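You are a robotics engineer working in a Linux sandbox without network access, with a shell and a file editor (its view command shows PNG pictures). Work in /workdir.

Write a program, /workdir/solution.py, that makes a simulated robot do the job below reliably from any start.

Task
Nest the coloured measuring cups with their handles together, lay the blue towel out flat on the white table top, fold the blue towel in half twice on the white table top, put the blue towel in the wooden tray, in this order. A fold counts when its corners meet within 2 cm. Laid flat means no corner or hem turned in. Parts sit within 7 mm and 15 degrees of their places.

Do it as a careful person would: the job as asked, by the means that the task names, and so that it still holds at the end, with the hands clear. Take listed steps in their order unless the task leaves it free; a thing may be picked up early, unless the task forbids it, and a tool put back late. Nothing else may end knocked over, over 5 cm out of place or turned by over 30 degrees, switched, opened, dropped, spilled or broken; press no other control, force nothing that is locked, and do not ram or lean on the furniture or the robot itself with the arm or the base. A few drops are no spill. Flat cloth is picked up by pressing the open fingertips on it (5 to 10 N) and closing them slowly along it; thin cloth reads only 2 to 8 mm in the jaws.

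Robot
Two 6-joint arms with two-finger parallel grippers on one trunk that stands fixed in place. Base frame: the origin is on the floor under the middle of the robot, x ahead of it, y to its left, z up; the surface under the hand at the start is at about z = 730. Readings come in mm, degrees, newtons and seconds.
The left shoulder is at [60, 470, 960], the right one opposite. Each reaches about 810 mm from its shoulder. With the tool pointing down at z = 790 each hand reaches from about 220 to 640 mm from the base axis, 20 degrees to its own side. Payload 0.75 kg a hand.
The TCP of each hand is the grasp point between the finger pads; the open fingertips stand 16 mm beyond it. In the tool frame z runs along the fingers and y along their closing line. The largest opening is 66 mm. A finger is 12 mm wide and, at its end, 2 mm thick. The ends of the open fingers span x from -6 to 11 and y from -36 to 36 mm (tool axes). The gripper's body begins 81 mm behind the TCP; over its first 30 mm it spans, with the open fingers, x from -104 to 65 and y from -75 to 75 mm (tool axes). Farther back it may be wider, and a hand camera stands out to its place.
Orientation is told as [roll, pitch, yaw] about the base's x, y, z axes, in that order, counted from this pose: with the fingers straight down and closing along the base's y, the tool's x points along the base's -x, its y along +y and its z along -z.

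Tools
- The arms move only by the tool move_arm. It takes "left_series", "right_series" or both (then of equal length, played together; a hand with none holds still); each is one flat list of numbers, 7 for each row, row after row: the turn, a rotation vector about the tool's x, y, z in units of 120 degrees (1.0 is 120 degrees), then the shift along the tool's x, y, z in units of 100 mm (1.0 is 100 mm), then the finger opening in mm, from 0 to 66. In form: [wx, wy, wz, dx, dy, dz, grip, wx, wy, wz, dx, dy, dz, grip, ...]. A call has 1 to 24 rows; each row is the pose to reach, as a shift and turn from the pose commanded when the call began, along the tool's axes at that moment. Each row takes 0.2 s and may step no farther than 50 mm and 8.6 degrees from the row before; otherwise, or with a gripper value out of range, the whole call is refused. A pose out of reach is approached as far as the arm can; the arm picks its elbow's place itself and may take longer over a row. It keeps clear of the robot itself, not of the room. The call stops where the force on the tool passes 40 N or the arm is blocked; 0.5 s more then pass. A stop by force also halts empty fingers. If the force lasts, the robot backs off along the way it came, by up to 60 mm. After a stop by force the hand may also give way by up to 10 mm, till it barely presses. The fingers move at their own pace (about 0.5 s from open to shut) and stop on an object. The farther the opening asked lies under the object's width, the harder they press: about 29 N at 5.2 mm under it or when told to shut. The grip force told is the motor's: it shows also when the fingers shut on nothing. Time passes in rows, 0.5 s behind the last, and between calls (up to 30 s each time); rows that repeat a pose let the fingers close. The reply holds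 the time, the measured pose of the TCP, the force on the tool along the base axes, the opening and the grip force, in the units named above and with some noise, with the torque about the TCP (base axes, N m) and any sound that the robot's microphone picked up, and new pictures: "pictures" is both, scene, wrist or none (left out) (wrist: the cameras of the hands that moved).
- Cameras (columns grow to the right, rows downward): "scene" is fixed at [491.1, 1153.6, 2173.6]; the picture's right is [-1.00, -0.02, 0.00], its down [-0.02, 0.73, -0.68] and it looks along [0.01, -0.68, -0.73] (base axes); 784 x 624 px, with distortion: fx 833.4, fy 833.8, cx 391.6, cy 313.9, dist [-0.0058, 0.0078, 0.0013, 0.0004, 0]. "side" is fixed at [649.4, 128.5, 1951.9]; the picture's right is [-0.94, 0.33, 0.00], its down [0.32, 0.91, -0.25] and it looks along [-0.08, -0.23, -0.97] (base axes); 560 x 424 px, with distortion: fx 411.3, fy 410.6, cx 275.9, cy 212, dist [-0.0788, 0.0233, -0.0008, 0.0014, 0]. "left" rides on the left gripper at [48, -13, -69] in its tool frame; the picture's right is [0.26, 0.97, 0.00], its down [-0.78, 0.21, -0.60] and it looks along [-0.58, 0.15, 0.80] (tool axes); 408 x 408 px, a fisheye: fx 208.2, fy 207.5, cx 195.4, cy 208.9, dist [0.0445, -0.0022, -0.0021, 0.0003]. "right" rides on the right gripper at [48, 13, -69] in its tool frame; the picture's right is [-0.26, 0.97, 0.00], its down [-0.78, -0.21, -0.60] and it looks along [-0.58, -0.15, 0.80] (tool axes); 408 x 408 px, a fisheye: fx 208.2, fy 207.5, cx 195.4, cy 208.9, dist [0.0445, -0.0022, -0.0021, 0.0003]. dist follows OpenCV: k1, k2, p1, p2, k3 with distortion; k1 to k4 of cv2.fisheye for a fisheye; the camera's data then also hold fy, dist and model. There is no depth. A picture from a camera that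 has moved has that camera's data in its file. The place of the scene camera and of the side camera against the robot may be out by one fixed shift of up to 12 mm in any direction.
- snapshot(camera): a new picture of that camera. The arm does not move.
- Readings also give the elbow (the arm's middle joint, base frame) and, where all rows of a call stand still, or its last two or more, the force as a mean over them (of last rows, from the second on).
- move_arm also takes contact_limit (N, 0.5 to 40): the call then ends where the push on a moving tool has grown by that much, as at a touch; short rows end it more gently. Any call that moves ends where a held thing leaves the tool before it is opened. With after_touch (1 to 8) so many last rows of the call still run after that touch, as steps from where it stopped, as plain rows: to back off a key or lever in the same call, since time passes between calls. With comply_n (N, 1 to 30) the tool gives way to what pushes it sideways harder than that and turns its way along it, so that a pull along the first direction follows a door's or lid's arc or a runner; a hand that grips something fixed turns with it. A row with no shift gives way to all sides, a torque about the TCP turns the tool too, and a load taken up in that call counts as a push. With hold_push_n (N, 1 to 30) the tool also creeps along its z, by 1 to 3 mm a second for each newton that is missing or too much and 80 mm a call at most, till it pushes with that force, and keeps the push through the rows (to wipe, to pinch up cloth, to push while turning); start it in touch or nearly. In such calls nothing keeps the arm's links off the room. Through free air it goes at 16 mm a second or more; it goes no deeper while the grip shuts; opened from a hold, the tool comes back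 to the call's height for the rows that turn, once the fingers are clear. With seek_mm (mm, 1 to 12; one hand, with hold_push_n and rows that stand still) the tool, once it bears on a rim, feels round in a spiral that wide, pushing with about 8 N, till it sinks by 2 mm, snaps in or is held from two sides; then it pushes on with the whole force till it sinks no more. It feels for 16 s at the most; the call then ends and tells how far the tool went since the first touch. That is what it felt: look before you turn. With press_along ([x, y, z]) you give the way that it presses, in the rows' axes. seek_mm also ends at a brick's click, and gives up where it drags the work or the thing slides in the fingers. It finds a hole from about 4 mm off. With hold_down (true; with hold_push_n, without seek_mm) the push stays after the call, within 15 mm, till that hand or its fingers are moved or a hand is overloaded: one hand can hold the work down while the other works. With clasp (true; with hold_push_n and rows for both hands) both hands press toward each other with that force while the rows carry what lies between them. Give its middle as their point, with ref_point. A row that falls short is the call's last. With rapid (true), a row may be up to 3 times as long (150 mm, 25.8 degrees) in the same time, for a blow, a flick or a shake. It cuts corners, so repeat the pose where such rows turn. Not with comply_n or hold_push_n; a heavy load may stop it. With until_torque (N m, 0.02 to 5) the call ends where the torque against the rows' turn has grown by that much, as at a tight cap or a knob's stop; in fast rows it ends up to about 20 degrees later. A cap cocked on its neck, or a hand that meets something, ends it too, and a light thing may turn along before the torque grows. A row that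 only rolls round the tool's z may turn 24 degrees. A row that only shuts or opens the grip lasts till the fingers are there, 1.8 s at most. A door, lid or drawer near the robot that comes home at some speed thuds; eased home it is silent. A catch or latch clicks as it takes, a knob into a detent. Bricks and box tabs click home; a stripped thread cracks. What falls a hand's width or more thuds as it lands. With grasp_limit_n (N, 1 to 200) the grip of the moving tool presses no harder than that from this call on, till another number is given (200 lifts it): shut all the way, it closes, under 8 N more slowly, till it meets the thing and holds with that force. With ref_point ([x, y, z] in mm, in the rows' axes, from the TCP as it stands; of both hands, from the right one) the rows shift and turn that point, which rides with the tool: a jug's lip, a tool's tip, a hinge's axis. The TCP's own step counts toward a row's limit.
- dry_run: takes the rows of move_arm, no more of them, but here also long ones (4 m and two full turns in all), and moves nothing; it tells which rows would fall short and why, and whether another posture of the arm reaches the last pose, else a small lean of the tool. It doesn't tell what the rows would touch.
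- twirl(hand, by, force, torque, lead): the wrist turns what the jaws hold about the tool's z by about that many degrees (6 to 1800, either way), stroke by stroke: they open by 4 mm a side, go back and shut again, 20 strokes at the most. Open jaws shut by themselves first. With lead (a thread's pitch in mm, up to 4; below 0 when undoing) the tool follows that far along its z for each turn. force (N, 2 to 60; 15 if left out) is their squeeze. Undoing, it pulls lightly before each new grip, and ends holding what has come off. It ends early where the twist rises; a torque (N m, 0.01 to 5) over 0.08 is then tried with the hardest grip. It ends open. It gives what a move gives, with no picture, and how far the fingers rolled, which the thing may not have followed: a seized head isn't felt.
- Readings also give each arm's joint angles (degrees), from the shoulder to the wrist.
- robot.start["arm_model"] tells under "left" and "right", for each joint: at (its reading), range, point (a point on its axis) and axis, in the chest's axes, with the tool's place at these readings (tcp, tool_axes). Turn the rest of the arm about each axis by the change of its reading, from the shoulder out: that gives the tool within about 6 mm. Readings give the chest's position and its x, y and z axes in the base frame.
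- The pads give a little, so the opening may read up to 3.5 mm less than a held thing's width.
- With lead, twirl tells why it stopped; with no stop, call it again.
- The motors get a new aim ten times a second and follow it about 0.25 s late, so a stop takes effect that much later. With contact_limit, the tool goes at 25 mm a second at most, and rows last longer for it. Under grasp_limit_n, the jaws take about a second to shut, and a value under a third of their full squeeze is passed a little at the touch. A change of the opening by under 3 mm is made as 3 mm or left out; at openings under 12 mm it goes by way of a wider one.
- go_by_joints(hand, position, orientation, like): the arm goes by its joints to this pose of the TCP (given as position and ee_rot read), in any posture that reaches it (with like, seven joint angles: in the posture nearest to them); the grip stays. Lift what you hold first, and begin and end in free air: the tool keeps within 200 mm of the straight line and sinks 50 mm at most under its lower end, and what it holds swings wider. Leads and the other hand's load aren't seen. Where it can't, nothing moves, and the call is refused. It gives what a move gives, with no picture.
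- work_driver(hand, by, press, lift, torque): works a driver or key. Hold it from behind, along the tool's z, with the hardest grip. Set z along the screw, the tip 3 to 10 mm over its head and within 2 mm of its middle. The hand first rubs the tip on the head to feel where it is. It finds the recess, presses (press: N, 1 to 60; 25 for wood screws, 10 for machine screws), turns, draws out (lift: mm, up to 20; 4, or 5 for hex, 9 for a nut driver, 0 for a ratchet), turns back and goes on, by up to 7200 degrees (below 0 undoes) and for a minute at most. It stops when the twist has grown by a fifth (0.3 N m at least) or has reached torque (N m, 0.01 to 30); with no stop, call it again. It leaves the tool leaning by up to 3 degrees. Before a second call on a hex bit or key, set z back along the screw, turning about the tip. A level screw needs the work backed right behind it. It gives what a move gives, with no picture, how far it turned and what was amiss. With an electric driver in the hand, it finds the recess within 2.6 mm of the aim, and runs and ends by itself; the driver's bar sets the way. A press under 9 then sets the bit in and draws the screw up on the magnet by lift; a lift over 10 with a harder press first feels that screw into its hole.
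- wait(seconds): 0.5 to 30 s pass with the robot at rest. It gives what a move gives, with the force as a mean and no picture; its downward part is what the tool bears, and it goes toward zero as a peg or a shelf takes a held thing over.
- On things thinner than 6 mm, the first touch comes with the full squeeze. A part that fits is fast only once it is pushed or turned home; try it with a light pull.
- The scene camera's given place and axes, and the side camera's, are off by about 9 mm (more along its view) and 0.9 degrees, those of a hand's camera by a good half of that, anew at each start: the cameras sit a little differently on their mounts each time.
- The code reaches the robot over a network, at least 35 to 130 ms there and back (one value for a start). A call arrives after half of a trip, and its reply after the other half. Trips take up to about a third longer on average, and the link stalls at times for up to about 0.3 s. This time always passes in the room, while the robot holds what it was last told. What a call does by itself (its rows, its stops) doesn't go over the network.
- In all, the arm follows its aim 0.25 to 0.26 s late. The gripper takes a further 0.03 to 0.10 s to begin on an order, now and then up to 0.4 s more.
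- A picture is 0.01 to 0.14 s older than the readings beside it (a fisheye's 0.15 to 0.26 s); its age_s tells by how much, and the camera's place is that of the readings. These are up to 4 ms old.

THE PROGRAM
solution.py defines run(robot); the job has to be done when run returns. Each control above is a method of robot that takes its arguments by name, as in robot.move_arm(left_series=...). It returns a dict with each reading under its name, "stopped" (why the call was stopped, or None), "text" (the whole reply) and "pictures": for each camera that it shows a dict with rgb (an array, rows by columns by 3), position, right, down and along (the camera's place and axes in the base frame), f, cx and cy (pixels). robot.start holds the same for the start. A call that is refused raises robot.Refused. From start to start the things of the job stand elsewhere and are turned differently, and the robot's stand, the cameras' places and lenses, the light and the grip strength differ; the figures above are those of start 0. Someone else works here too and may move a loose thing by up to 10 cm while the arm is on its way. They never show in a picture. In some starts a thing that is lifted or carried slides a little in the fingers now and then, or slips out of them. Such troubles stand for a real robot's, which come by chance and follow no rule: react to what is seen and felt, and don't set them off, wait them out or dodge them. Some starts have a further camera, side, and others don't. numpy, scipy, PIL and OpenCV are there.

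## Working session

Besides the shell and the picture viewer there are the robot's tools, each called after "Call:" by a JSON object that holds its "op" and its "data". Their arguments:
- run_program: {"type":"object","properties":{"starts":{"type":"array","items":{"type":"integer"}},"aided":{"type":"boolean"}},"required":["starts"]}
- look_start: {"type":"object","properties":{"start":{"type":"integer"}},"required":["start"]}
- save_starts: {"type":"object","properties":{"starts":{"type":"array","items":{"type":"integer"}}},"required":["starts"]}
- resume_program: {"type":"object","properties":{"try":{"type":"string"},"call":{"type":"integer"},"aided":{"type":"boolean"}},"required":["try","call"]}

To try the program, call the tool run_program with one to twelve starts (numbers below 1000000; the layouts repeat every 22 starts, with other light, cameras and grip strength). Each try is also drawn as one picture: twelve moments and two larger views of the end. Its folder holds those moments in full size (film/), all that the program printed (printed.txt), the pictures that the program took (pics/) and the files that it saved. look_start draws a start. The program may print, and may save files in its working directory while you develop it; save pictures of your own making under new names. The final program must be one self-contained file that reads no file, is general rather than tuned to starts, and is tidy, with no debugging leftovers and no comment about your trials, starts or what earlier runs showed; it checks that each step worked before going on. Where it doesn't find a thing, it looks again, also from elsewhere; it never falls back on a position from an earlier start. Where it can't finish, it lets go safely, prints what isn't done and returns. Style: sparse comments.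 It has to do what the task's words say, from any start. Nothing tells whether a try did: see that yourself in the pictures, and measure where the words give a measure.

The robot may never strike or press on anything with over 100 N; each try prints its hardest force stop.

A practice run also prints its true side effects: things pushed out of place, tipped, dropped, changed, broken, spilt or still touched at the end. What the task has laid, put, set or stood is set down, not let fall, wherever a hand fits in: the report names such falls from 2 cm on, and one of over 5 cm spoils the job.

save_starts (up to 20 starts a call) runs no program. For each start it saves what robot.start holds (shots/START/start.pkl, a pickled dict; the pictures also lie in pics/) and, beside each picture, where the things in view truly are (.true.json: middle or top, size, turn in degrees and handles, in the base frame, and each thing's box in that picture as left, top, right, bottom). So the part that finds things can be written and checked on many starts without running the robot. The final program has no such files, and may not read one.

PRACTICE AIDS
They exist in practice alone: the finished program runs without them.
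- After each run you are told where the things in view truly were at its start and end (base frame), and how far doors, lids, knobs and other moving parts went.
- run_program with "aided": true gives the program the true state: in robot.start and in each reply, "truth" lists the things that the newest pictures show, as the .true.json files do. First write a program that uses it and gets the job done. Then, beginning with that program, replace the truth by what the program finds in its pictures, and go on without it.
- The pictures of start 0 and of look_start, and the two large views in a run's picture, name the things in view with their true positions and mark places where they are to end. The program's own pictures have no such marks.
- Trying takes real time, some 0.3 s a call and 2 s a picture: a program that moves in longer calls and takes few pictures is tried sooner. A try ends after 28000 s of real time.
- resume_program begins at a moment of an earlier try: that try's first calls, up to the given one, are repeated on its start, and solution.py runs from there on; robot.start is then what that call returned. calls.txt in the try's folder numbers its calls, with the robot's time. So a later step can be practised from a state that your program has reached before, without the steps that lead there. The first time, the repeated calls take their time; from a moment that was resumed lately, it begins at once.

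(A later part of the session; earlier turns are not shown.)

```bash
cd /workdir && ls && wc -l src/*.py dev/*.py && cat src/p7_towel.py
```

```text
build.py
dev
pics
runs
shots
solution.py
src
src_044
src_046
src_049
src_050
src_054
start0
tmp
   152 src/p1_geom.py
   263 src/p2_arm.py
   349 src/p3_sight.py
   413 src/p4_cups.py
   219 src/p5_cloth.py
   132 src/p6_hands.py
   539 src/p7_towel.py
    25 src/p9_run.py
    30 dev/base0.py
    38 dev/cam0.py
    87 dev/cup0.py
   114 dev/devlib.py
    59 dev/e1.py
    18 dev/e10.py
    14 dev/e11.py
    23 dev/e12.py
    17 dev/e13.py
    19 dev/e14.py
    26 dev/e15.py
    18 dev/e16.py
    17 dev/e17.py
    17 dev/e18.py
    21 dev/e19.py
    54 dev/e2.py
    80 dev/e3.py
    26 dev/e4.py
    13 dev/e5.py
    18 dev/e6.py
    19 dev/e7.py
    16 dev/e8.py
    13 dev/e9.py
    80 dev/exp_base.py
     9 dev/full.py
    39 dev/g1.py
    17 dev/k1.py
    28 dev/kin0.py
  2092 dev/lib.py
    16 dev/mont.py
   189 dev/oldlib.py
     1 dev/styles.py
    33 dev/x1.py
    24 dev/x2.py
  5377 total


# ---------------------------------------------------------------- spreading, folding and stowing the towel

class Fold:
    """A fold made by pinching both ends of its crease, lifting, and laying the doubled towel down again.

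    The crease ends up at place, with the cloth trailing toward the given bearing. The hands face each other (1) or
    stand back to back (-1). Stations are distances from place, heights, rolls of the hands, and the share of their
    lean that they keep: a hand that rights itself before the corners have landed makes them curl.
    """

    def __init__(self, opening, push, insets, facing, place, room, trailing, stations):
        self.opening, self.push, self.insets, self.facing = opening, push, insets, facing
        self.place, self.room, self.trailing, self.stations = place, room, trailing, stations


FOLDS = [Fold(50, 6.0, (18, 18), 1, (340, -25), 166, -12,
              [(190, 230, 10, 1), (270, 225, 15, 1), (250, 202, 15, 1), (215, 190, 15, 1), (185, 173, 15, 1),
               (140, 140, 20, 0.85), (70, 70, 22, 0.5), (20, 10, 25, 0.25)]),
         Fold(66, 9.0, (17, 25), -1, (415, -95), 215, 45,
              [(100, 150, 10, 1), (185, 145, 15, 1), (172, 126, 15, 1), (142, 113, 15, 1), (115, 96, 18, 1),
               (70, 62, 22, 0.9), (20, 12, 22, 0.8)])]
SIZES = [(WIDTH - 7, LENGTH - 7), (LENGTH / 2 - 6, WIDTH - 2), (LENGTH / 2, WIDTH / 2)]
HANG = 262.0


class Towel:
    def __init__(self, rig, cups):
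        self.rig, self.cups = rig, cups
        self.sides = {rig.left: 1, rig.right: -1}
        self.tray = self.heights = self.lane = self.near = None
        self.middle = -90.0
        self.laid = []
        self.misses = self.trails = self.lays = 0
        self.scoop = 42, 5, 68, 46, 4  # DEBUG

    # What is where

    def look_at_tray(self, pictures=1):
        """Finds the tray and notes how high things stand on the table. Returns the pictures."""
        rig, arm, views = self.rig, self.rig.right, []
        arm.grip = OPEN
        place = at((450, -470), 0) if self.tray is None else self.tray[:3, 3]
        for aside in ((0, -70), (90, 0), (-90, 0), (0, 150)):
            bring(rig, {arm: outstretched(arm, fingertips(at(place[:2] + aside, TABLE + 270), 90))})
            views += rig.look(arm)
            tray = find_tray(views)
            if tray is not None:
                self.tray = tray
                if len(views) >= pictures and norm((tray[:3, 3] - place)[:2]) < 45 + 100 * (len(views) > 1):
                    break
        if self.tray is None:
            raise Trouble("the tray is not to be seen")
        outside = (np.abs(carry(inv(self.tray), MAP)[..., :2]) - np.array(TRAY[:2]) / 2).max(-1)
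        self.heights = np.float32(np.where(outside > 0, 0, np.where(outside > -12, TRAY[2], TRAY_FLOOR)))
        for cup in self.cups:
            for point, radius in zip(*cup.footprint()):
                self.heights[norm((MAP - point)[..., :2]) < radius] = cup.foot + cup.height - TABLE
        lane, ys = self.heights[:, np.abs(MAP[0, :, 0] - 430) < 150].any(1), MAP[:, 0, 1]
        self.lane = ys[lane & (ys < -90)].max(initial=-400), ys[lane & (ys > -90)].min(initial=220)
        self.middle = np.clip(np.mean(self.lane), -130, -55)
        return views

    def chart(self, *places):
        """Looks down from each of the places, which give a point and a yaw per arm."""
        views = []
        for place in places:
            for arm in place:
                arm.grip = OPEN
            bring(self.rig, {arm: outstretched(arm, fingertips(at(point, TABLE + 235), yaw)) for arm, (point, yaw) in place.items()})
            views += self.rig.look(*place)
        return Chart(views)

    def scan(self):
        chart = self.chart(*[{arm: ((x, self.middle + 15 + side * aside), -10 * side) for arm, side in self.sides.items()}
                             for x, aside in ((335, 150), (490, 170))])
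        self.near = near_edge(chart.views) if self.near is None else self.near
        return chart

    def touches(self, T):
        points = carry(T, HAND)
        heights = on_map(cv2.dilate(self.heights, disc(7)), points[None])[0]
        return ((heights > TRAY_FLOOR) & (points[:, 2] < TABLE + heights + 8)).any()

    # Taking hold and letting go

    def pinch_pose(self, arm, bites, slack=20, flips=(0,)):
        """The easiest pose for one of the pinches, each a point and the bearing of its ridge; or None."""
        options = []
        for rank, (point, yaw) in enumerate(bites):
            point = at(point, TABLE + min(TRAY_FLOOR, on_map(self.heights, point[None, None])[0, 0]))
            for twist, flip, lean in itertools.product(range(-slack, slack + 1, 10), flips, (0, 10, -10, 20, -20, 28, -28, 35, -35)):
                T = fingertips(point, yaw + twist + flip, lean)
                if strain(arm, T) < 578 and clearance(T) > 0:
                    options.append((15 * rank + abs(lean) + 2 * abs(twist) + 0.1 * flip + 0.6 * max(0, strain(arm, T) - 550), T))
        for _, T in sorted(options, key=lambda option: option[0]):
            qs = [reach_for(arm, shifted(T, UP * h)) for h in (0, 80)]
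            if all(q is not None and arm.room(q) > 2 and q[4] > 12 for q in qs) and not self.touches(T):
                return T
        return None

    def bites(self, chart, corner):
        """Pinches at the corner; after a miss they lie farther in and come in the other order."""
        bites = [(point + heading(corner.inward) * 5 * (self.misses % 4), yaw) for point, yaw in chart.bites(corner, PINCH)]
        return bites[::-1] if self.misses % 2 else bites

    def pinch(self, poses):
        rig, arms = self.rig, list(poses)
        hover(rig, poses, PINCH)
        alight(rig, poses)
        rub(rig, arms, 9, PRESS + 1.5 * (self.misses % 3))
        nip(rig, arms)
        print('   shut', [(arm.name, tip_of(poses[arm]).round(), arm.width, arm.squeeze) for arm in poses])  # DEBUG
        self.misses += 1
        if not all(arm.holds() for arm in arms):
            rub(rig, arms, PINCH)
            raise Trouble("a pinch missed the towel")
        sweep(rig, [{arm: shifted(arm.wanted(), UP * h) for arm in arms} for h in (8, 25, 70)], 35)
        note(rig.robot, 'pinch', w=[(arm.name, arm.width, arm.squeeze) for arm in poses])  # DEBUG
        self.misses = 0

    def withdraw(self, arms):
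        """Opens the hands that are low and lifts them clear."""
        arms = [arm for arm in arms if tip_of(arm.wanted())[2] < TABLE + 110]
        if arms:
            self.rig.fingers(arms, PINCH)
            self.rig.follow({arm: [outstretched(arm, shifted(arm.wanted(), UP * h)) for h in (25, 100)] for arm in arms})

    def retried(self, arm, attempt):
        """Lets one hand try up to three times while the other keeps its hold."""
        for retries in (2, 1, 0):
            try:
                return attempt()
            except Trouble as trouble:
                if not retries or not any(other.holds() for other in self.rig.arms if other is not arm):
                    raise
                print(trouble)
                self.withdraw([arm])

    def let_go(self):
        """Lays down whatever the hands still hold and lifts them clear."""
        rig, paths = self.rig, {}
        holding = [arm for arm in rig.arms if arm.holds()]
        self.withdraw([arm for arm in rig.arms if arm not in holding])
        if len(holding) == 1:
            park(rig, rig.left if holding[0] is rig.right else rig.right)
        for arm in holding:
            spot = tip = tip_of(arm.wanted())
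            if tip[2] > TABLE + 130:
                aside = 180 if len(holding) == 2 else 80
                spot = at(tip[:2].clip((320, self.middle - aside), (520, self.middle + aside)), 0)
            low = TABLE + 18 + on_map(cv2.dilate(self.heights, disc(45)), spot[None, None])[0, 0]
            yaw = bearing(arm.wanted()[:3, 1]) - 90
            paths[arm] = [outstretched(arm, fingertips(at(spot, z), yaw)) for z in ((tip[2] + low) / 2, low)]
        if holding:
            rig.follow(paths, step=25)
            self.withdraw(holding)

    # From a heap to a bare hem

    def grab(self, chart):
        """Pinches the heap with the right hand, best by the corner that has trailed. Else the left hand draws it nearer."""
        rig = self.rig
        corners = sorted(chart.corners, key=lambda corner: corner.tip[1] * (-1 if self.trails else 1) - 20 * corner.square)
        inside = MAP[cv2.erode(chart.mask, disc(20)) > 0][::60]
        spots = [self.bites(chart, corner) for corner in corners]
        spots += [[(point, 45), (point, -45)] for point in inside[norm(inside - rig.right.shoulder).argsort()]]
        for arm, other in (rig.arms[::-1], rig.arms):
            for bites in spots[self.misses // 2:] + spots:
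                grasp = self.pinch_pose(arm, bites, 40)
                if grasp is not None:
                    park(rig, other)
                    self.pinch({arm: grasp})
                    if arm is rig.left:
                        sweep(rig, [{arm: outstretched(arm, fingertips(np.array([380, -60, TABLE + 250]), -45))}])
                    return
        raise Trouble("the towel is out of reach")

    def trail(self):
        """Hangs the towel from the right hand and draws it out so that its lowest corner trails. Returns its length."""
        rig, left, right = self.rig, self.rig.left, self.rig.right
        top = np.array([360, 88, TABLE + 535])
        bring(rig, {right: outstretched(right, fingertips(np.array([380, -120, TABLE + 300]), 20, 20, 50))})
        sweep(rig, [{right: fingertips(top, 60, 80)}], 30)
        left.grip = OPEN
        bring(rig, {left: fingertips(np.array([370, 320, TABLE + 140]), -92, 40)})
        length = hanging_length(rig.look(left)[0], tip_of(right.tool()))
        note(rig.robot, 'hang', length=length, tip=tip_of(right.tool()))  # DEBUG
        scale = np.clip(length + 20, 320, 520)
        sweep(rig, [{right: outstretched(right, fingertips(np.array([x, top[1] - scale * run, TABLE + scale * height]), yaw, 22))}
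                    for x, run, height, yaw in ((358, 0.04, 0.94, 65), (355, 0.21, 0.8, 75), (350, 0.58, 0.51, 90), (340, 0.94, 0.21, 90))])
        return length

    def take_end(self):
        """Pinches the trailing corner with the left hand."""
        left = self.rig.left
        chart = self.chart({left: ((310, 0), 0)}, {left: ((390, -60), 0)})
        corner = max(chart.corners, key=lambda corner: corner.tip[1], default=None)
        if corner is None:
            raise Trouble("the towel's lowest corner is not to be seen")
        note(self.rig.robot, 'end', corner=corner.__dict__)  # DEBUG
        grasp = self.pinch_pose(left, self.bites(chart, corner), 40)
        if grasp is None:
            raise Trouble("the towel's lowest corner is out of reach")
        self.pinch({left: grasp})

    def take_hem(self):
        """Pinches the far end of the long hem that starts in the left hand. Returns the hem, or None if it is covered."""
        right = self.rig.right
        chart = self.chart({right: ((310, self.middle - 150), 10)}, {right: ((350, self.middle - 20), 20)})
        held = at(tip_of(self.rig.left.tool()), TABLE) + 28 * heading(90)
        options = [(chart.hem(held, corner.tip), corner) for corner in chart.corners
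                   if 370 < norm(corner.tip - held) < 460 and corner.tip[0] < held[0] - 120]
        score, corner = max(options, key=lambda option: option[0], default=(0, None))
        note(self.rig.robot, 'hem', score=score, held=held, corner=corner and corner.__dict__)  # DEBUG
        grips = self.corner_grips(chart, {right: corner}, corner.tip - held) if score > 0.6 else None
        if grips is None:
            return None
        self.pinch(grips)
        return corner.tip - held

    def double_over(self, chart):
        """Lays the towel out doubled along a diagonal, which bares a long hem, and opens it by that hem."""
        rig, left, right = self.rig, self.rig.left, self.rig.right
        self.laid = []
        self.grab(chart)
        if not right.holds():
            return self.let_go()
        length = self.trail()
        self.trails += 1
        if length < 395 - 5 * self.trails:
            return self.let_go()
        self.retried(left, self.take_end)
        self.trails = 0

        def pair(x, height, width):
            return {arm: outstretched(arm, fingertips(np.array([x, self.middle - 12 + side * width / 2, TABLE + height]), -90 * side, 10))
                    for arm, side in self.sides.items()}

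        width = min(norm(tip_of(left.tool()) - tip_of(right.tool())), 410)
        sweep(rig, [pair(340, 240, width)], 25)
        width = tauten(rig, lambda width: pair(330, 320, width), width, 455, 18)
        self.drape_away(lambda x, height: pair(x, height, width), 235 if width > 385 else HANG)
        self.withdraw([right])
        hem = self.retried(right, self.take_hem)
        return self.withdraw([left]) if hem is None else self.lay_roughly(hem)

    # From a bare hem to a flat towel

    def hems(self, chart):
        """Long hems that lie on top: how promising each is, its corners from the left, and whether it is the near one."""
        found = []
        for a, b in itertools.permutations(chart.corners, 2):
            if 335 < norm(b.tip - a.tip) < 455 and abs((b.tip - a.tip)[1]) > 200:
                score, near = chart.hem(a.tip, b.tip), b.tip[1] < a.tip[1]
                print('   hem', a.tip[:2], b.tip[:2], round(score, 2), a.square, b.square, round(chart.bulge(a.tip, b.tip)))  # DEBUG
                if score > 0.6:
                    score += 2 * (a.square and b.square) - chart.bulge(a.tip, b.tip) / 20
                    score -= 1.2 * (near == self.laid[-1] if self.laid else not near) + 2.5 * (self.laid[-3:] == [near] * 3)
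                    found.append((score, (a, b) if near else (b, a), near))
        return sorted(found, key=lambda option: -option[0])

    @staticmethod
    def crease_lean(arm, point, yaw):
        return next((lean for lean in range(20, 36, 2) if strain(arm, fingertips(point, yaw, lean)) < 556), 36)
< truncated lines 325-334 >
... 2])
        best = -math.inf, None
        for angle in (-12, -8, -4, 0):
            d, n = heading(angle), heading(angle + 90)
            for x, y in itertools.product(range(390, 461, 10), range(-120, -29, 5)):
                middle = np.array([x, y, TABLE])
                sides = middle + s[..., None] * d + t[..., None] * n
                camera = middle - 110 * d + (LENGTH / 2 + 45) * n
                ends = {arm: middle - side * 126 * d for arm, side in self.sides.items()}
                ends = {arm: fingertips(end, angle, self.crease_lean(arm, end, angle)) for arm, end in ends.items()}
                far_corner = norm((middle + WIDTH / 2 * d + LENGTH / 2 * n - self.rig.left.shoulder)[:2])
                margins = np.array([on_map(free, sides).min(), 15 + on_map(free, camera[None, None]).min(),
                                    sides[..., 0].min() - self.near + 15, max(10, 655 - far_corner),
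                                    590 - max(strain(arm, T) for arm, T in ends.items()), 20 + 2 * clearance(ends[self.rig.left]), -45 - y])
                best = max(best, (-np.exp(-margins / 10).sum(), (middle, angle)), key=lambda option: option[0])
        return best[1]

    def corner_grips(self, chart, corners, hem):
        """Pinches at the corners whose ridges run along the hem between them, or None."""
        poses = {}
        for arm, corner in corners.items():
            bites = sorted(self.bites(chart, corner), key=lambda bite: -abs(heading(bite[1]) @ hem))
            poses[arm] = self.pinch_pose(arm, bites, 30, (0, 180))
        return None if any(T is None for T in poses.values()) else poses

    def holding(self, hem, middle, angle, slack):
        """The distance at which the hands about stretch the hem, and their poses as they carry it across the given place."""
        rig, d, n = self.rig, heading(angle), heading(angle + 90)
        yaws = {arm: side * np.clip(side * (yaw_at(arm, arm.wanted()) + wrap(angle - 90 - bearing(hem))), -170, 100)
                for arm, side in self.sides.items()}

        def pair(s, height, width, tilt=0):
            return {arm: outstretched(arm, tilted(fingertips(middle + s * d + side * width / 2 * n + UP * height, yaws[arm]), tilt, angle))
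                    for arm, side in self.sides.items()}

        return norm(tip_of(rig.left.wanted()) - tip_of(rig.right.wanted())) + np.clip(LENGTH - 7 - norm(hem), 0, slack), pair

    def drape_away(self, pair, hang):
        """Lays hanging cloth down from the table's near edge on. pair gives the hands' poses for an x and a height."""
        start = self.threshold()
        sweep(self.rig, [pair(start, 1.25 * hang)], 30)
        sweep(self.rig, [pair(start + x, height) for x, height in draping(hang, hang + 65)])

    def lay_roughly(self, hem):
        """Lays the towel away from the robot by the corners in the hands, which leaves the other two clean."""
        rig = self.rig
        width, pair = self.holding(hem, np.array([0, self.middle, TABLE]), 0, 10)
        self.laid.append(False)
        self.used = 'rough'  # DEBUG
        sweep(rig, [pair(370, 200, width - 10)], 30)
        width = tauten(rig, lambda width: pair(400, 320, width), width - 6, width + 30, 9)
        self.drape_away(lambda x, height: pair(x, height, width), HANG)
        self.withdraw(rig.arms)

    def lay_flat(self, corners):
        """Lifts the towel by its clean near hem and draws it down toward the robot. Tells whether it could try."""
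        rig, poses = self.rig, {}
        for (arm, side), corner in zip(self.sides.items(), corners):
            yaw = corner.inward - 45 * side
            point = corner.apex + 11 * heading(yaw) + (3 + PINCH / 2 + 2 * (self.misses % 4)) * heading(yaw + 90 * side)
            poses[arm] = self.pinch_pose(arm, [(point, yaw)], 0, (0, 180))
            if poses[arm] is None:
                return False
        self.used = 'F'  # DEBUG
        middle, angle = self.site()
        d, n, hang = heading(angle), heading(angle + 90), WIDTH - PINCH - 6
        self.pinch(poses)
        width, pair = self.holding(corners[1].tip - corners[0].tip, middle, angle, 50)
        self.laid.append(True)
        self.lays += 1
        sweep(rig, [pair(-30, 200, width - 10)], 30)
        width = tauten(rig, lambda width: pair(60, 320, width), width - 6, width + 5, 11)
        start = next(s for s in range(290, 0, -10) if norm((middle + s * d + width / 2 * n - rig.left.shoulder)[:2]) < 735)
        end = WIDTH / 2 - hang
        sweep(rig, [pair(start, 1.2 * hang, width)], 30)
        rig.note(rig.robot.wait(seconds=0.7))
        probe(rig, 'hanging', 'scene')  # DEBUG
        sweep(rig, [pair(start - s, height, width, -30 * np.clip(1.5 - 2 * height / hang, 0, 1))
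                    for s, height in draping(hang, start - end + 6)])
        for arm in rig.arms:
            arm.trim()
        sweep(rig, [pair(end - 6, 10, width, -30), pair(end, 3, width)], 6)
        # The inner fingertips stay put while the outer ones smooth the hem down.
        rub(rig, rig.arms, PINCH + 8, 6, -(PINCH / 2 + 10) * d)
        rise(rig, rig.arms)
        return True

    def spread(self, chart):
        """Takes one step toward a flat towel. A hem that hung free in one lay is clean for the next."""
        if len(self.laid) < 9 and not self.trails and chart.area > 0.4 * LENGTH * WIDTH:
            for _, corners, near in self.hems(chart):
                clean = all(corner.square for corner in corners) and (self.laid or chart.area > 0.9 * LENGTH * WIDTH)
                if near and clean and self.misses % 4 < 3 and self.lay_flat(corners):
                    return
                hem = corners[1].tip - corners[0].tip
                grips = self.corner_grips(chart, dict(zip(self.rig.arms, corners)), hem)
                if grips is not None:
                    self.pinch(grips)
                    return self.lay_roughly(hem)
        return self.double_over(chart)

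    def close_up(self, arm, corner):
        """A pose from which the hand's camera sees the corner from near by."""
        for yaw in np.array([0, -45, 45, -90, 90, -135, 135]) * self.sides[arm]:
            T = outstretched(arm, fingertips(corner - 45 * heading(yaw) + UP * 55, yaw))
            if clearance(T) > 0 and not self.touches(T) and reach_for(arm, T) is not None:
                return T
        return outstretched(arm, fingertips(corner + UP * 135, 0))

    def corner_views(self, box):
        rig, views = self.rig, []
        for corners in ((box[3], box[2]), (box[0], box[1])):
            poses = {arm: self.close_up(arm, corner) for arm, corner in zip(rig.arms, corners)}
            bring(rig, {arm: shifted(T, UP * 60) for arm, T in poses.items()})
            rig.follow({arm: [T] for arm, T in poses.items()})
            views += rig.look(*rig.arms)
            rig.follow({arm: [shifted(T, UP * 60)] for arm, T in poses.items()})
        return views

    def lies_flat(self, chart):
        """A white corner looks blunt from afar, so a doubtful one is looked at from near by."""
        leeway = 2 * max(0, self.lays - 10)
        error, blunt = chart.flaws(*SIZES[0])
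        if error > 12 + leeway or blunt > 17 + leeway or chart.area < (0.95 - leeway / 400) * LENGTH * WIDTH:
            return False
        if abs(bearing(np.diff(chart.rectangle(), axis=0)[0]) + 95) > 25:
            return False
        return blunt < 7 + leeway or Chart(chart.views + self.corner_views(chart.rectangle())).flaws(*SIZES[0])[1] < 8.5 + leeway

    # Folding

    def bar(self, fold, centre, width, trailing, leans, roll=0):
        """The hands' poses at the two ends of a crease."""
        return {arm: tilted(fingertips(centre + side * width / 2 * heading(trailing + 90), trailing - 90 * side * fold.facing,
                                       side * fold.facing * lean), roll, trailing)
                for (arm, side), lean in zip(self.sides.items(), leans)}

    def find_crease(self, chart, fold):
        """Brings the hands over the towel's middle line. Returns its middle, their distance, its normal and their leans."""
        rig, box = self.rig, chart.rectangle()
        ends = np.array([box[0] + box[1], box[2] + box[3]]) / 2
        along = unit(ends[1] - ends[0])
        aside = np.cross(UP, along)
        stripe = math.copysign(6.5, dark_stripe(chart.shade, ends.mean(0) - 35 * along, aside, along))
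        ends += np.outer([fold.insets[0], -fold.insets[1]], along)
        width = norm(ends[1] - ends[0])
        leans = np.array([self.crease_lean(arm, end, bearing(along)) for arm, end in zip(rig.arms, ends)])
        leans[0] = max(leans[0], leans[1] - 3 * fold.facing)
        # The checks, seen from near by, mark the middle line more finely than the outline does.
        hover(rig, self.bar(fold, ends.mean(0), width, bearing(aside), leans), fold.opening)
        shade = mosaic(rig.look(*rig.arms), blueness, TABLE + 2)[0]
        shifts = np.array([dark_stripe(shade, end, aside, way * along) for end, way in zip(ends, (1, -1))]) - stripe
        ends += np.outer(((shifts + CHECKS / 2) % CHECKS - CHECKS / 2).clip(-9, 9), aside)
        note(rig.robot, 'crease', ends=ends, shifts=shifts, stripe=stripe, box=box, leans=leans)  # DEBUG
        return ends.mean(0), width, bearing(ends[1] - ends[0]) + 90, leans

    def pinch_crease(self, poses, fold):
        rig = self.rig
        alight(rig, poses)
        rub(rig, rig.arms, 11, fold.push)
        nip(rig, rig.arms)

    def fold(self, chart, fold):
        """Halves the towel from left to right."""
        rig = self.rig
        middle, width, lying, leans = self.find_crease(chart, fold)
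        self.pinch_crease(self.bar(fold, middle, width, lying, leans), fold)
        probe(rig, 'shut', 'left', 'right')  # DEBUG
        if not all(arm.holds() and arm.width < 15 for arm in rig.arms):
            rub(rig, rig.arms, fold.opening, fold.push)
            rise(rig, rig.arms)
            raise Trouble("the crease did not come up between the fingers")
        d = heading(fold.trailing)
        place = at((fold.place[0], min(fold.place[1], self.lane[1] - fold.room)), TABLE)
        stations = [(middle + UP * h, width + wider, lying, leans, 0) for h, wider in ((10, 0), (40, 2), (fold.stations[0][1] - 12, 4))]
        stations += [(place + s * d + UP * height, width + 4, fold.trailing if k else (lying + fold.trailing) / 2, share * leans, roll)
                     for k, (s, height, roll, share) in enumerate(fold.stations)]
        stations = [{arm: rolled(arm, T, station[2]) for arm, T in self.bar(fold, *station).items()} for station in stations]
        sweep(rig, stations[:5])
        probe(rig, 'hanging', 'scene')  # DEBUG
        sweep(rig, stations[5:], 15)
        probe(rig, 'landed', 'scene')  # DEBUG
        rig.fingers(rig.arms, 24)
        rig.follow({arm: [outstretched(arm, shifted(T, UP * height - s * d)) for s, height in ((22, 14), (34, 70))]
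                    for arm, T in stations[-1].items()}, step=15)

    # Stowing

    def scoop_up(self, box):
        """Takes the folded towel by its short open edge, which clamps all four layers, and lifts it."""
        rig, arm = self.rig, self.rig.right
        depth, push, aside = self.scoop[:3]
        inward = bearing(box[2] - box[1]) + 90
        pin = box[2] + aside * heading(inward + 90) + depth * heading(inward)
        hover(rig, {arm: scooping(pin, inward, OPEN)}, OPEN)
        alight(rig, {arm: scooping(pin, inward, OPEN)})
        openings = steps(OPEN, 14)
        stroke(rig, {arm: [shifted(scooping(pin, inward, opening), UP * 2) for opening in openings]}, openings, push)
        nip(rig, [arm])
        probe(rig, 'scooped', 'right')  # DEBUG
        sweep(rig, [{arm: outstretched(arm, scooping(pin + s * heading(inward) + UP * height, inward, 0))}
                    for s, height in ((0, 12), (10, 70), (50, 160), (70, 235))])
        probe(rig, 'lifted', 'scene')  # DEBUG

    def lay_down(self, middle, inward):
        """Lays the folded towel down as it lay before, around this middle and drawn against the given bearing."""
        rig, arm, d = self.rig, self.rig.right, heading(inward)
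        depth, _, aside, opening, push = self.scoop
        pin, hang = middle - (LENGTH / 4 - depth) * d + (aside - WIDTH / 4) * heading(inward + 90), LENGTH / 2 - depth + 7
        path = [(hang + 20, hang + 55)] + [(hang + 20 - s, height) for s, height in draping(hang, hang + 20)]
        stations = [{arm: rolled(arm, scooping(pin + s * d + UP * height, inward, 0, 10), inward)} for s, height in path]
        sweep(rig, stations[:1])
        probe(rig, 'hanging', 'scene')  # DEBUG
        sweep(rig, stations[1:], 15)
        rig.lower({arm: scooping(pin, inward, 0, 10)}, [12, 3])
        probe(rig, 'landed', 'scene')  # DEBUG
        openings = steps(6, opening)
        stroke(rig, {arm: [shifted(scooping(pin, inward, opening, 10), UP * 3) for opening in openings]}, openings, push)
        rise(rig, [arm], 80)

    def stow(self, box):
        park(self.rig, self.rig.left)
        self.look_at_tray()
        self.scoop_up(box)
        self.lay_down(self.tray[:3, 3], yaw_of(self.tray) + 180 * (self.tray[0, 3] < 485))

    def stowed(self):
        """Tells whether the towel lies folded within the tray, and returns what is seen of it."""
        chart = Chart(self.look_at_tray(2), TABLE + TRAY_FLOOR + 3)
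        inside = chart.whole and (np.abs(carry(inv(self.tray), chart.outline)[:, :2]) < np.array(TRAY[:2]) / 2 - 5).all()
        return inside and self.folded(chart, 2), chart

    @staticmethod
    def folded(chart, folds):
        error, blunt = chart.flaws(*SIZES[folds])
        return error < 15 and blunt < 17

    def finish(self):
        folds = None
        for _ in range(45):
            try:
                if self.tray is None:
                    self.look_at_tray()
                chart = self.scan()
                if not chart.whole:
                    chart = Chart(chart.views + self.look_at_tray(2))
                if not chart.found:
                    raise Trouble("the towel is not to be seen")
                stages = () if folds is None or on_map(self.heights, chart.outline[None]).any() else range(max(folds, 1), min(folds + 2, 3))
                folds = next((stage for stage in stages if self.folded(chart, stage)), None)
                if folds is None and self.lies_flat(chart):
                    folds, self.laid = 0, []
                if folds is None:
                    self.spread(chart)
                elif folds < 2:
                    self.fold(chart, FOLDS[folds])
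                else:
                    self.stow(chart.rectangle())
                    if self.stowed()[0]:
                        return
            except Trouble as trouble:
                print(trouble)
                self.let_go()
        raise Trouble("the towel is not folded in the tray")
```

```bash
cd /workdir && cat src/p6_hands.py src/p9_run.py
```

```text
# ---------------------------------------------------------------- handling cloth

PINCH = 50.0
NIP = 7.5
PRESS = 5.0


def fingertips(point, yaw, lean=0.0, toward=None):
    """The tool's pose that has the ends of its fingers at point."""
    return hand_pose(point + UP * 6 * abs(math.sin(math.radians(lean))), yaw, lean, toward) @ pose((-PAD, 0, -TIP))


def tip_of(T):
    return carry(T, (PAD, 0, TIP))


def yaw_at(arm, T):
    """The hand's yaw, counted the way its wrist has turned to it."""
    azimuth = bearing(T[:3, 3] - arm.shoulder)
    return azimuth + wrap(bearing(T[:3, 1]) - 90 - azimuth)


def tilted(T, angle, toward):
    """Turns the tool about its fingertips so that they point more toward the given bearing."""
    return pose(tip_of(T), turn(angle * heading(toward - 90))) @ pose(-tip_of(T)) @ T


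def outstretched(arm, T):
    """Leans the tool away from the shoulder as far as the reach demands."""
    toward = bearing(tip_of(T) - arm.shoulder)
    for angle in range(max(0, int(tip_of(T)[2] - arm.shoulder[2]) // 6), 112, 2):
        if strain(arm, tilted(T, angle, toward)) < 563:
            break
    return tilted(T, angle, toward)


def rolled(arm, T, toward):
    """Like outstretched, but as far as possible by tilting toward the given bearing alone."""
    options = [tilted(T, angle, toward) for angle in range(0, 60, 2)]
    return outstretched(arm, min(options, key=lambda option: max(562, strain(arm, option))))


def scooping(pin, inward, opening, most=20):
    """One fingertip on the folded towel at pin, the other on the table outside its edge."""
    opening = max(opening, 6)
    roll = min(most, math.degrees(math.asin(min(1, 6 / opening))))
    between = -math.cos(math.radians(roll)) * heading(inward) + math.sin(math.radians(roll)) * UP
    return tilted(fingertips(pin + between * opening / 2, inward - 90), roll, inward)


def stroke(rig, paths, openings, push):
    """Presses the fingertips down while they slide through the poses and the openings."""
    aims, grips, closing = {}, {}, openings[-1] < openings[0]
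    for arm, path in paths.items():
        goals = [arm.goal]
        for T in path:
            goals.append(arm.solve(T, goals[-1]))
            if goals[-1] is None:
                raise Trouble(f"the {arm.name} hand cannot reach {T[:3, 3].round()}")
        aims[arm] = arm.aims(goals[:1], push / 2) + arm.aims(goals[:1] * 2 + goals[1:], push)
        grips[arm] = np.r_[[arm.grip] * 3, openings]
    rig.send(aims, grips, landed=True, grasp_limit_n=200 if closing else NIP)


def nip(rig, arms):
    """Shuts the fingers on a ridge of cloth, gently so as not to snarl it; a thick one needs more."""
    for force in (NIP, 16):
        if arms:
            rig.send({arm: [arm.aim] * 3 for arm in arms}, {arm: [0] * 3 for arm in arms}, landed=True, grasp_limit_n=force)
        arms = [arm for arm in arms if arm.width > 6.5]


def steps(start, end):
    """Openings from start to end, in steps that the gripper makes properly."""
    return np.linspace(start, end, int(abs(end - start) / 4.9) + 1)[1:]


def rub(rig, arms, opening, push=PRESS, slide=0 * UP):
    """Opens or shuts the fingers along the cloth while the hands slide by the given amount."""
    openings = steps(arms[0].grip, opening)
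    shares = np.arange(1, len(openings) + 1) / len(openings)
    stroke(rig, {arm: [shifted(arm.wanted(), slide * s) for s in shares] for arm in arms}, openings, push)


def hover(rig, poses, opening):
    for arm in poses:
        arm.grip = opening
    bring(rig, {arm: shifted(T, UP * 80) for arm, T in poses.items()})
    rig.follow({arm: [shifted(T, UP * h) for h in (55, 38)] for arm, T in poses.items()})


def alight(rig, poses):
    """Comes down from hovering until the fingertips just touch."""
    rig.lower(poses, [20, 10, 2], step=4.6)


def bring(rig, poses):
    goals = {arm: reach_for(arm, T) for arm, T in poses.items()}
    if any(q is None for q in goals.values()):
        raise Trouble("a place is out of reach")
    rig.travel(goals)


def rise(rig, arms, height=70.0):
    rig.follow({arm: [shifted(arm.wanted(), UP * h) for h in (8, 25, height)] for arm in arms})


def sweep(rig, stations, step=20.0):
    """Takes the hands through a list of stations, each a pose per arm, and checks that they still hold."""
    rig.follow({arm: [station[arm] for station in stations] for arm in stations[0]}, step=step)
    if not all(arm.holds() for arm in stations[0]):
        raise Trouble("the towel slipped")


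def tauten(rig, pair, width, limit, step):
    """Draws the hands apart until the cloth holds them back. pair gives their poses for a width."""
    while True:
        sweep(rig, [pair(width)], 30)
        span = norm(tip_of(rig.left.tool()) - tip_of(rig.right.tool()))
        print('      span', round(width), round(width - span, 1), rig.left.force[1], rig.right.force[1])  # DEBUG
        if width - span > 8 or width >= limit:
            return min(width, span + 5)
        width = min(width + step, limit)


def draping(hang, run):
    """Distances and heights along which hanging cloth is laid so that its lower end trails all the time."""
    heights = np.array([1.13, 1.03, 0.97, 0.915, 0.75, 0.5, 0.26, 0.1]) * hang
    trailing = np.array([0, 0, 0.12, 0.2, 0.445, 0.725, 0.91, 0.98]) * hang
    return list(zip(trailing + np.array([0, 0.2, 0.4, 0.6, 0.7, 0.8, 0.9, 0.95]) * (run - hang), heights))


# ---------------------------------------------------------------- the job

def run(robot):
    rig = Rig(robot)
    nesting = Nesting(rig)
    towel = Towel(rig, nesting.cups)
    undone = []
    try:
        nesting.survey()
        nesting.nest()
    except (Trouble, robot.Refused) as trouble:
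        undone.append(f"nesting the cups ({trouble}), and all of the towel's steps")
    if not undone:
        try:
            park(rig, *rig.arms)
            towel.finish()
        except (Trouble, robot.Refused) as trouble:
            undone.append(f"folding and stowing the towel ({trouble})")
    try:
        park(rig, *rig.arms)
    except (Trouble, robot.Refused) as trouble:
        undone.append(f"parking the hands ({trouble})")
    print("Not done: " + "; ".join(undone) if undone else "Done.")
```

```bash
cd /workdir && sed -n 255,275p src/p7_towel.py && cat src/p5_cloth.py
```

```text
            if 335 < norm(b.tip - a.tip) < 455 and abs((b.tip - a.tip)[1]) > 200:
                score, near = chart.hem(a.tip, b.tip), b.tip[1] < a.tip[1]
                print('   hem', a.tip[:2], b.tip[:2], round(score, 2), a.square, b.square, round(chart.bulge(a.tip, b.tip)))  # DEBUG
                if score > 0.6:
                    score += 2 * (a.square and b.square) - chart.bulge(a.tip, b.tip) / 20
                    score -= 1.2 * (near == self.laid[-1] if self.laid else not near) + 2.5 * (self.laid[-3:] == [near] * 3)
                    found.append((score, (a, b) if near else (b, a), near))
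        return sorted(found, key=lambda option: -option[0])

    @staticmethod
    def crease_lean(arm, point, yaw):
        return next((lean for lean in range(20, 36, 2) if strain(arm, fingertips(point, yaw, lean)) < 556), 36)

    def threshold(self):
        """The least x at which the hands may start to lay the towel away from the robot."""
        return max(self.near - 20, 225)

    def site(self):
        """The middle of the place for the flat towel, and the bearing of its short sides."""
        free, taken = (cv2.distanceTransform(np.uint8(mask), cv2.DIST_L2, 5) * CELL for mask in (self.heights == 0, self.heights > 0))
        free -= taken


# ---------------------------------------------------------------- seeing the towel and the tray

LENGTH, WIDTH = 430.0, 292.0
CHECKS = 36.0
TRAY = 288.0, 228.0, 30.0
TRAY_FLOOR = 6.0
MAP = np.stack(np.meshgrid(np.arange(130, 800, CELL), np.arange(-740, 360, CELL), [TABLE]), -1)[:, :, 0]


def disc(radius):
    return cv2.getStructuringElement(cv2.MORPH_ELLIPSE, (2 * round(radius / CELL) + 1,) * 2)


def on_map(image, points):
    return sample(image, (np.asarray(points)[..., :2] - MAP[0, 0, :2]) / CELL)


def blueness(view):
    r, g, b = cv2.split(view.image)
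    return np.minimum(b - r, 3.5 * np.minimum(g - r, b - g)) / (b + r + 0.1)


def woodness(view):
    return np.float32((view.hue > 14) & (view.hue < 48)) * (5 * view.saturation - 1).clip(0, 1)


def mosaic(views, measure, level):
    """Lays a measure of the pictures out on MAP, favouring near views. Also tells which cells were seen."""
    points = MAP + UP * (level - TABLE)
    total = weight = 0
    for view in views:
        uv = view.project(points)
        share = sample(unblocked(view), uv) * np.float32(300 / norm(points - view.pose[:3, 3])) ** 8
        total, weight = total + share * sample(measure(view), uv), weight + share
    return total / (weight + 1e-9), weight > 1e-4


def largest_patch(mask):
    count, labels, stats, _ = cv2.connectedComponentsWithStats(np.uint8(mask))
    if count < 2:
        return np.zeros(mask.shape, np.uint8)
    return np.uint8(binary_fill_holes(labels == 1 + stats[1:, cv2.CC_STAT_AREA].argmax()))


def outline_of(mask):
    """The mask's edge as points CELL apart, anticlockwise from above."""
    contour = max(cv2.findContours(mask, cv2.RETR_EXTERNAL, cv2.CHAIN_APPROX_NONE)[0], key=len)[::-1, 0]
    points = MAP[contour[:, 1], contour[:, 0]]
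    points = (points + np.roll(points, 1, 0) + np.roll(points, -1, 0)) / 3
    run = np.r_[0, norm(np.diff(points, axis=0)).cumsum()]
    return np.stack([np.interp(np.arange(0, run[-1], CELL), run, p) for p in points.T], 1)


def line_through(points):
    """A point and a direction, running from the first of the points to the last."""
    dx, dy, x, y = cv2.fitLine(np.float32(points[:, :2]), cv2.DIST_HUBER, 2, 0.01, 0.01)[:, 0]
    along = np.array([dx, dy, 0.0])
    return np.array([x, y, TABLE]), along * (1 if along @ (points[-1] - points[0]) > 0 else -1)


def crossing(first, second):
    (p, u), (q, v) = first, second
    return p + u * np.cross(q - p, v)[2] / (np.cross(u, v)[2] + 1e-9)


class Corner:
    """A place where the outline turns; blunt is how much of its apex is missing."""

    def __init__(self, points):
        middle = len(points) // 2
        for start, end, missing in ((13, 36, 15), (6, 28, 8)):
            before = line_through(points[middle - end:middle - start + 1])
            after = line_through(points[middle + start:middle + end + 1])
            self.angle = 180 - (bearing(after[1]) - bearing(before[1]) + 90) % 360 + 90
            self.inward = bearing(after[1]) + self.angle / 2
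            self.apex = crossing(before, after) if self.angle > 20 else points[middle]
            self.blunt = norm(points - self.apex).min()
            self.tip = self.apex + heading(self.inward) * max(0, self.blunt - 5)
            self.square = abs(self.angle - 90) < 14 and self.blunt < missing
            if self.square:
                break


class Chart:
    """The towel as seen from above."""

    def __init__(self, views, level=TABLE + 1):
        self.views = views
        self.shade, seen = mosaic(views, blueness, level)
        strongest = cv2.dilate(self.shade, disc(7))
        blue = (self.shade > 0.07) & (self.shade > 0.4 * strongest) & (cv2.dilate(strongest, disc(20)) > 0.22)
        self.mask = largest_patch(cv2.morphologyEx(np.uint8(blue), cv2.MORPH_CLOSE, disc(24)))
        self.area = self.mask.sum() * CELL**2
        self.found = self.area > 2500
        self.corners, self.whole = [], False
        if not self.found:
            return
        self.middle = MAP[self.mask > 0].mean(0)
        self.outline = points = outline_of(self.mask)
        unseen = on_map(cv2.dilate(np.uint8(~seen), disc(12)), points[None])[0] > 0
        self.whole = not unseen.any()
        back, on = unit(points - np.roll(points, 20, 0)), unit(np.roll(points, -20, 0) - points)
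        turning = np.degrees(np.arctan2(np.cross(back, on)[:, 2], (back * on).sum(1)))
        for k in np.flatnonzero((turning > 42) & (turning == maximum_filter1d(turning, 41, mode="wrap"))):
            near = np.arange(k - 36, k + 37) % len(points)
            if not unseen[near[23:-23]].any():
                self.corners.append(Corner(points[near]))

    def hem(self, start, end):
        """From 0 to 1, how well the checks to the left of this line run along it."""
        along = unit(end - start)
        s, t = np.meshgrid(np.arange(30, norm(end - start) - 30, CELL), np.arange(8, 62, CELL))
        points = start + s[..., None] * along + t[..., None] * np.cross(UP, along)
        strip, cloth = on_map(self.shade, points), on_map(self.mask, points)
        size = 27, 27
        level = cv2.blur(strip, size)
        stripes = sum(cv2.blur((cv2.blur(strip, way) - level) ** 2, size) for way in ((27, 1), (1, 27)))
        return float((cloth * stripes / (cv2.blur((strip - level) ** 2, size) + 1e-4)).mean())

    def weave(self, point):
        """The bearing of the checks around this point, give or take right angles."""
        slope = cv2.Sobel(self.shade, -1, 1, 0) + 1j * cv2.Sobel(self.shade, -1, 0, 1)
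        weights = np.exp(-(norm(MAP - point) / 28) ** 2) * self.mask
        return math.degrees(np.angle((weights * slope**4 / (np.abs(slope) ** 2 + 1e-6)).sum())) / 4

    def bites(self, corner, opening):
        """The two pinches nearest to the corner that have both fingertips on the cloth and a ridge along the weave."""
        points = MAP[norm(MAP - corner.tip) < 90]
        cloth, found = cv2.erode(self.mask, disc(3)), []
        first = corner.inward + (self.weave(corner.tip + 32 * heading(corner.inward)) - corner.inward) % 90
        for yaw in (first, first - 90):
            pads = np.array([s * heading(yaw) + t * opening / 2 * heading(yaw + 90) for s in (-8, 8) for t in (-1, 1)])
            costs = norm(points - corner.tip) + 100 * (1 - on_map(cloth, points[:, None] + pads)).sum(1)
            found.append((costs.min(), points[costs.argmin()], yaw))
        return [(point, yaw) for _, point, yaw in sorted(found, key=lambda option: option[0])]

    def bulge(self, start, end):
        """How far the outline keeps away from this line."""
        return norm(np.linspace(start, end, 30)[:, None] - self.outline).min(1).max()

    def rectangle(self):
        """The corners of four lines fitted to the outline, anticlockwise, with the nearer long side first."""
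        points = self.outline
        box = np.array([at(p, TABLE) for p in cv2.boxPoints(cv2.minAreaRect(np.float32(points[:, :2])))])
        box = box if np.cross(box[1] - box[0], box[2] - box[1])[2] > 0 else box[::-1]
        for _ in range(2):
            ways = unit(np.roll(box, -1, 0) - box)
            nearest = np.cross(ways, points[:, None] - box)[..., 2].argmin(1)
            sides = [points[nearest == k] for k in range(4)]
            if min(map(len, sides)) >= 10:
                lines = [line_through(side[(side @ way).argsort()]) for side, way in zip(sides, ways)]
                box = np.array([crossing(lines[k - 1], lines[k]) for k in range(4)])
        sides = np.roll(box, -1, 0) - box
        return np.roll(box, -(norm(sides) + np.roll(norm(sides), 2) - 0.1 * sides[:, 1]).argmax(), 0)

    def flaws(self, deep, wide):
        """How far the outline is from a rectangle of this size, and how much of its bluntest corner is missing."""
        if not self.whole:
            return math.inf, math.inf
        box, points, apexes, blunts, skews = self.rectangle(), self.outline, [], [], []
        for k in range(4):
            outward = unit(unit(box[k] - box[k - 1]) + unit(box[k] - box[k - 3]))
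            near = points[((points @ outward).argmax() + np.arange(-36, 37)) % len(points)]
            before, after = line_through(near[:24]), line_through(near[49:])
            apexes.append(crossing(before, after))
            blunts.append(((apexes[-1] - near) @ outward).min())
            skews.append(abs(wrap(bearing(after[1]) - bearing(before[1]) - 90)))
        sides = np.roll(apexes, -1, 0) - apexes
        dent = np.cross(unit(sides), points[:, None] - apexes)[..., 2].min(1).max()
        print('   flaws', norm(sides), round(dent), np.round(skews), np.round(blunts))  # DEBUG
        return max(dent, *skews, *np.abs(norm(sides) - [wide, deep] * 2) - 2), max(blunts)


def dark_stripe(shade, point, way, along):
    """How far along way the middle of the nearest dark stripe lies from point."""
    s, t = np.meshgrid(np.arange(-CHECKS, CHECKS + 1, CELL), np.arange(8, 62, CELL))
    profile, weights = on_map(shade, point + s[..., None] * way + t[..., None] * along).mean(0), np.hanning(s.shape[1])
    wave = (profile - np.average(profile, weights=weights)) * weights * np.exp(2j * np.pi * s[0] / CHECKS)
    return np.angle(wave.sum()) * CHECKS / (2 * np.pi)


def hanging_length(view, top):
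    """How far the towel reaches down from top, seen from the left."""
    aside, down = np.meshgrid(np.arange(-130, 131, CELL), np.arange(0, top[2] - TABLE, CELL))
    uv = view.project(top + aside[..., None] * heading(0) - down[..., None] * UP)
    blue = cv2.morphologyEx(np.uint8(sample(blueness(view), uv) > 0.08), cv2.MORPH_CLOSE, disc(20))
    return down[largest_patch(blue) > 0].max(initial=0)


def find_tray(views):
    """The tray's pose, with x along it, or None."""
    wood, seen = mosaic(views, woodness, TABLE + TRAY[2])
    layers = np.float32(np.dstack([wood * seen, seen]))
    x, y = np.meshgrid(*[np.arange(-180, 181, CELL)] * 2)

    def mean(weights):
        sums = cv2.filter2D(layers, -1, np.float32(weights / weights.sum()), borderType=cv2.BORDER_CONSTANT)
        return (sums[..., 0] + 0.07) / (sums[..., 1] + 0.14)

    best = 0.42, None
    for yaw in range(-90, 90, 3):
        along, across = heading(yaw), heading(yaw + 90)
        outside = np.maximum(np.abs(x * along[0] + y * along[1]) - TRAY[0] / 2, np.abs(x * across[0] + y * across[1]) - TRAY[1] / 2)
        scores = mean((outside < 0) * np.where(outside < -20, 0.1, 1)) - mean((outside >= 0) & (outside < 16))
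        cell = np.unravel_index(scores.argmax(), scores.shape)
        if scores[cell] > best[0]:
            best = scores[cell], standing(*MAP[cell][:2], yaw, TABLE + TRAY_FLOOR)
    print('   tray', round(float(best[0]), 2), None if best[1] is None else (best[1][:2, 3], round(yaw_of(best[1]))))  # DEBUG
    return best[1]


def near_edge(views):
    """The x from which on the table is there."""
    top, _ = mosaic(views, lambda view: np.float32((view.saturation < 0.2) | (blueness(view) > 0.07)), TABLE)
    rows = np.abs(MAP[:, 0, 1] + 100) < 200
    gaps = MAP[0, (top[rows].mean(0) < 0.7) & (MAP[0, :, 0] < 330), 0]
    return gaps.max(initial=MAP[0, 0, 0])
```

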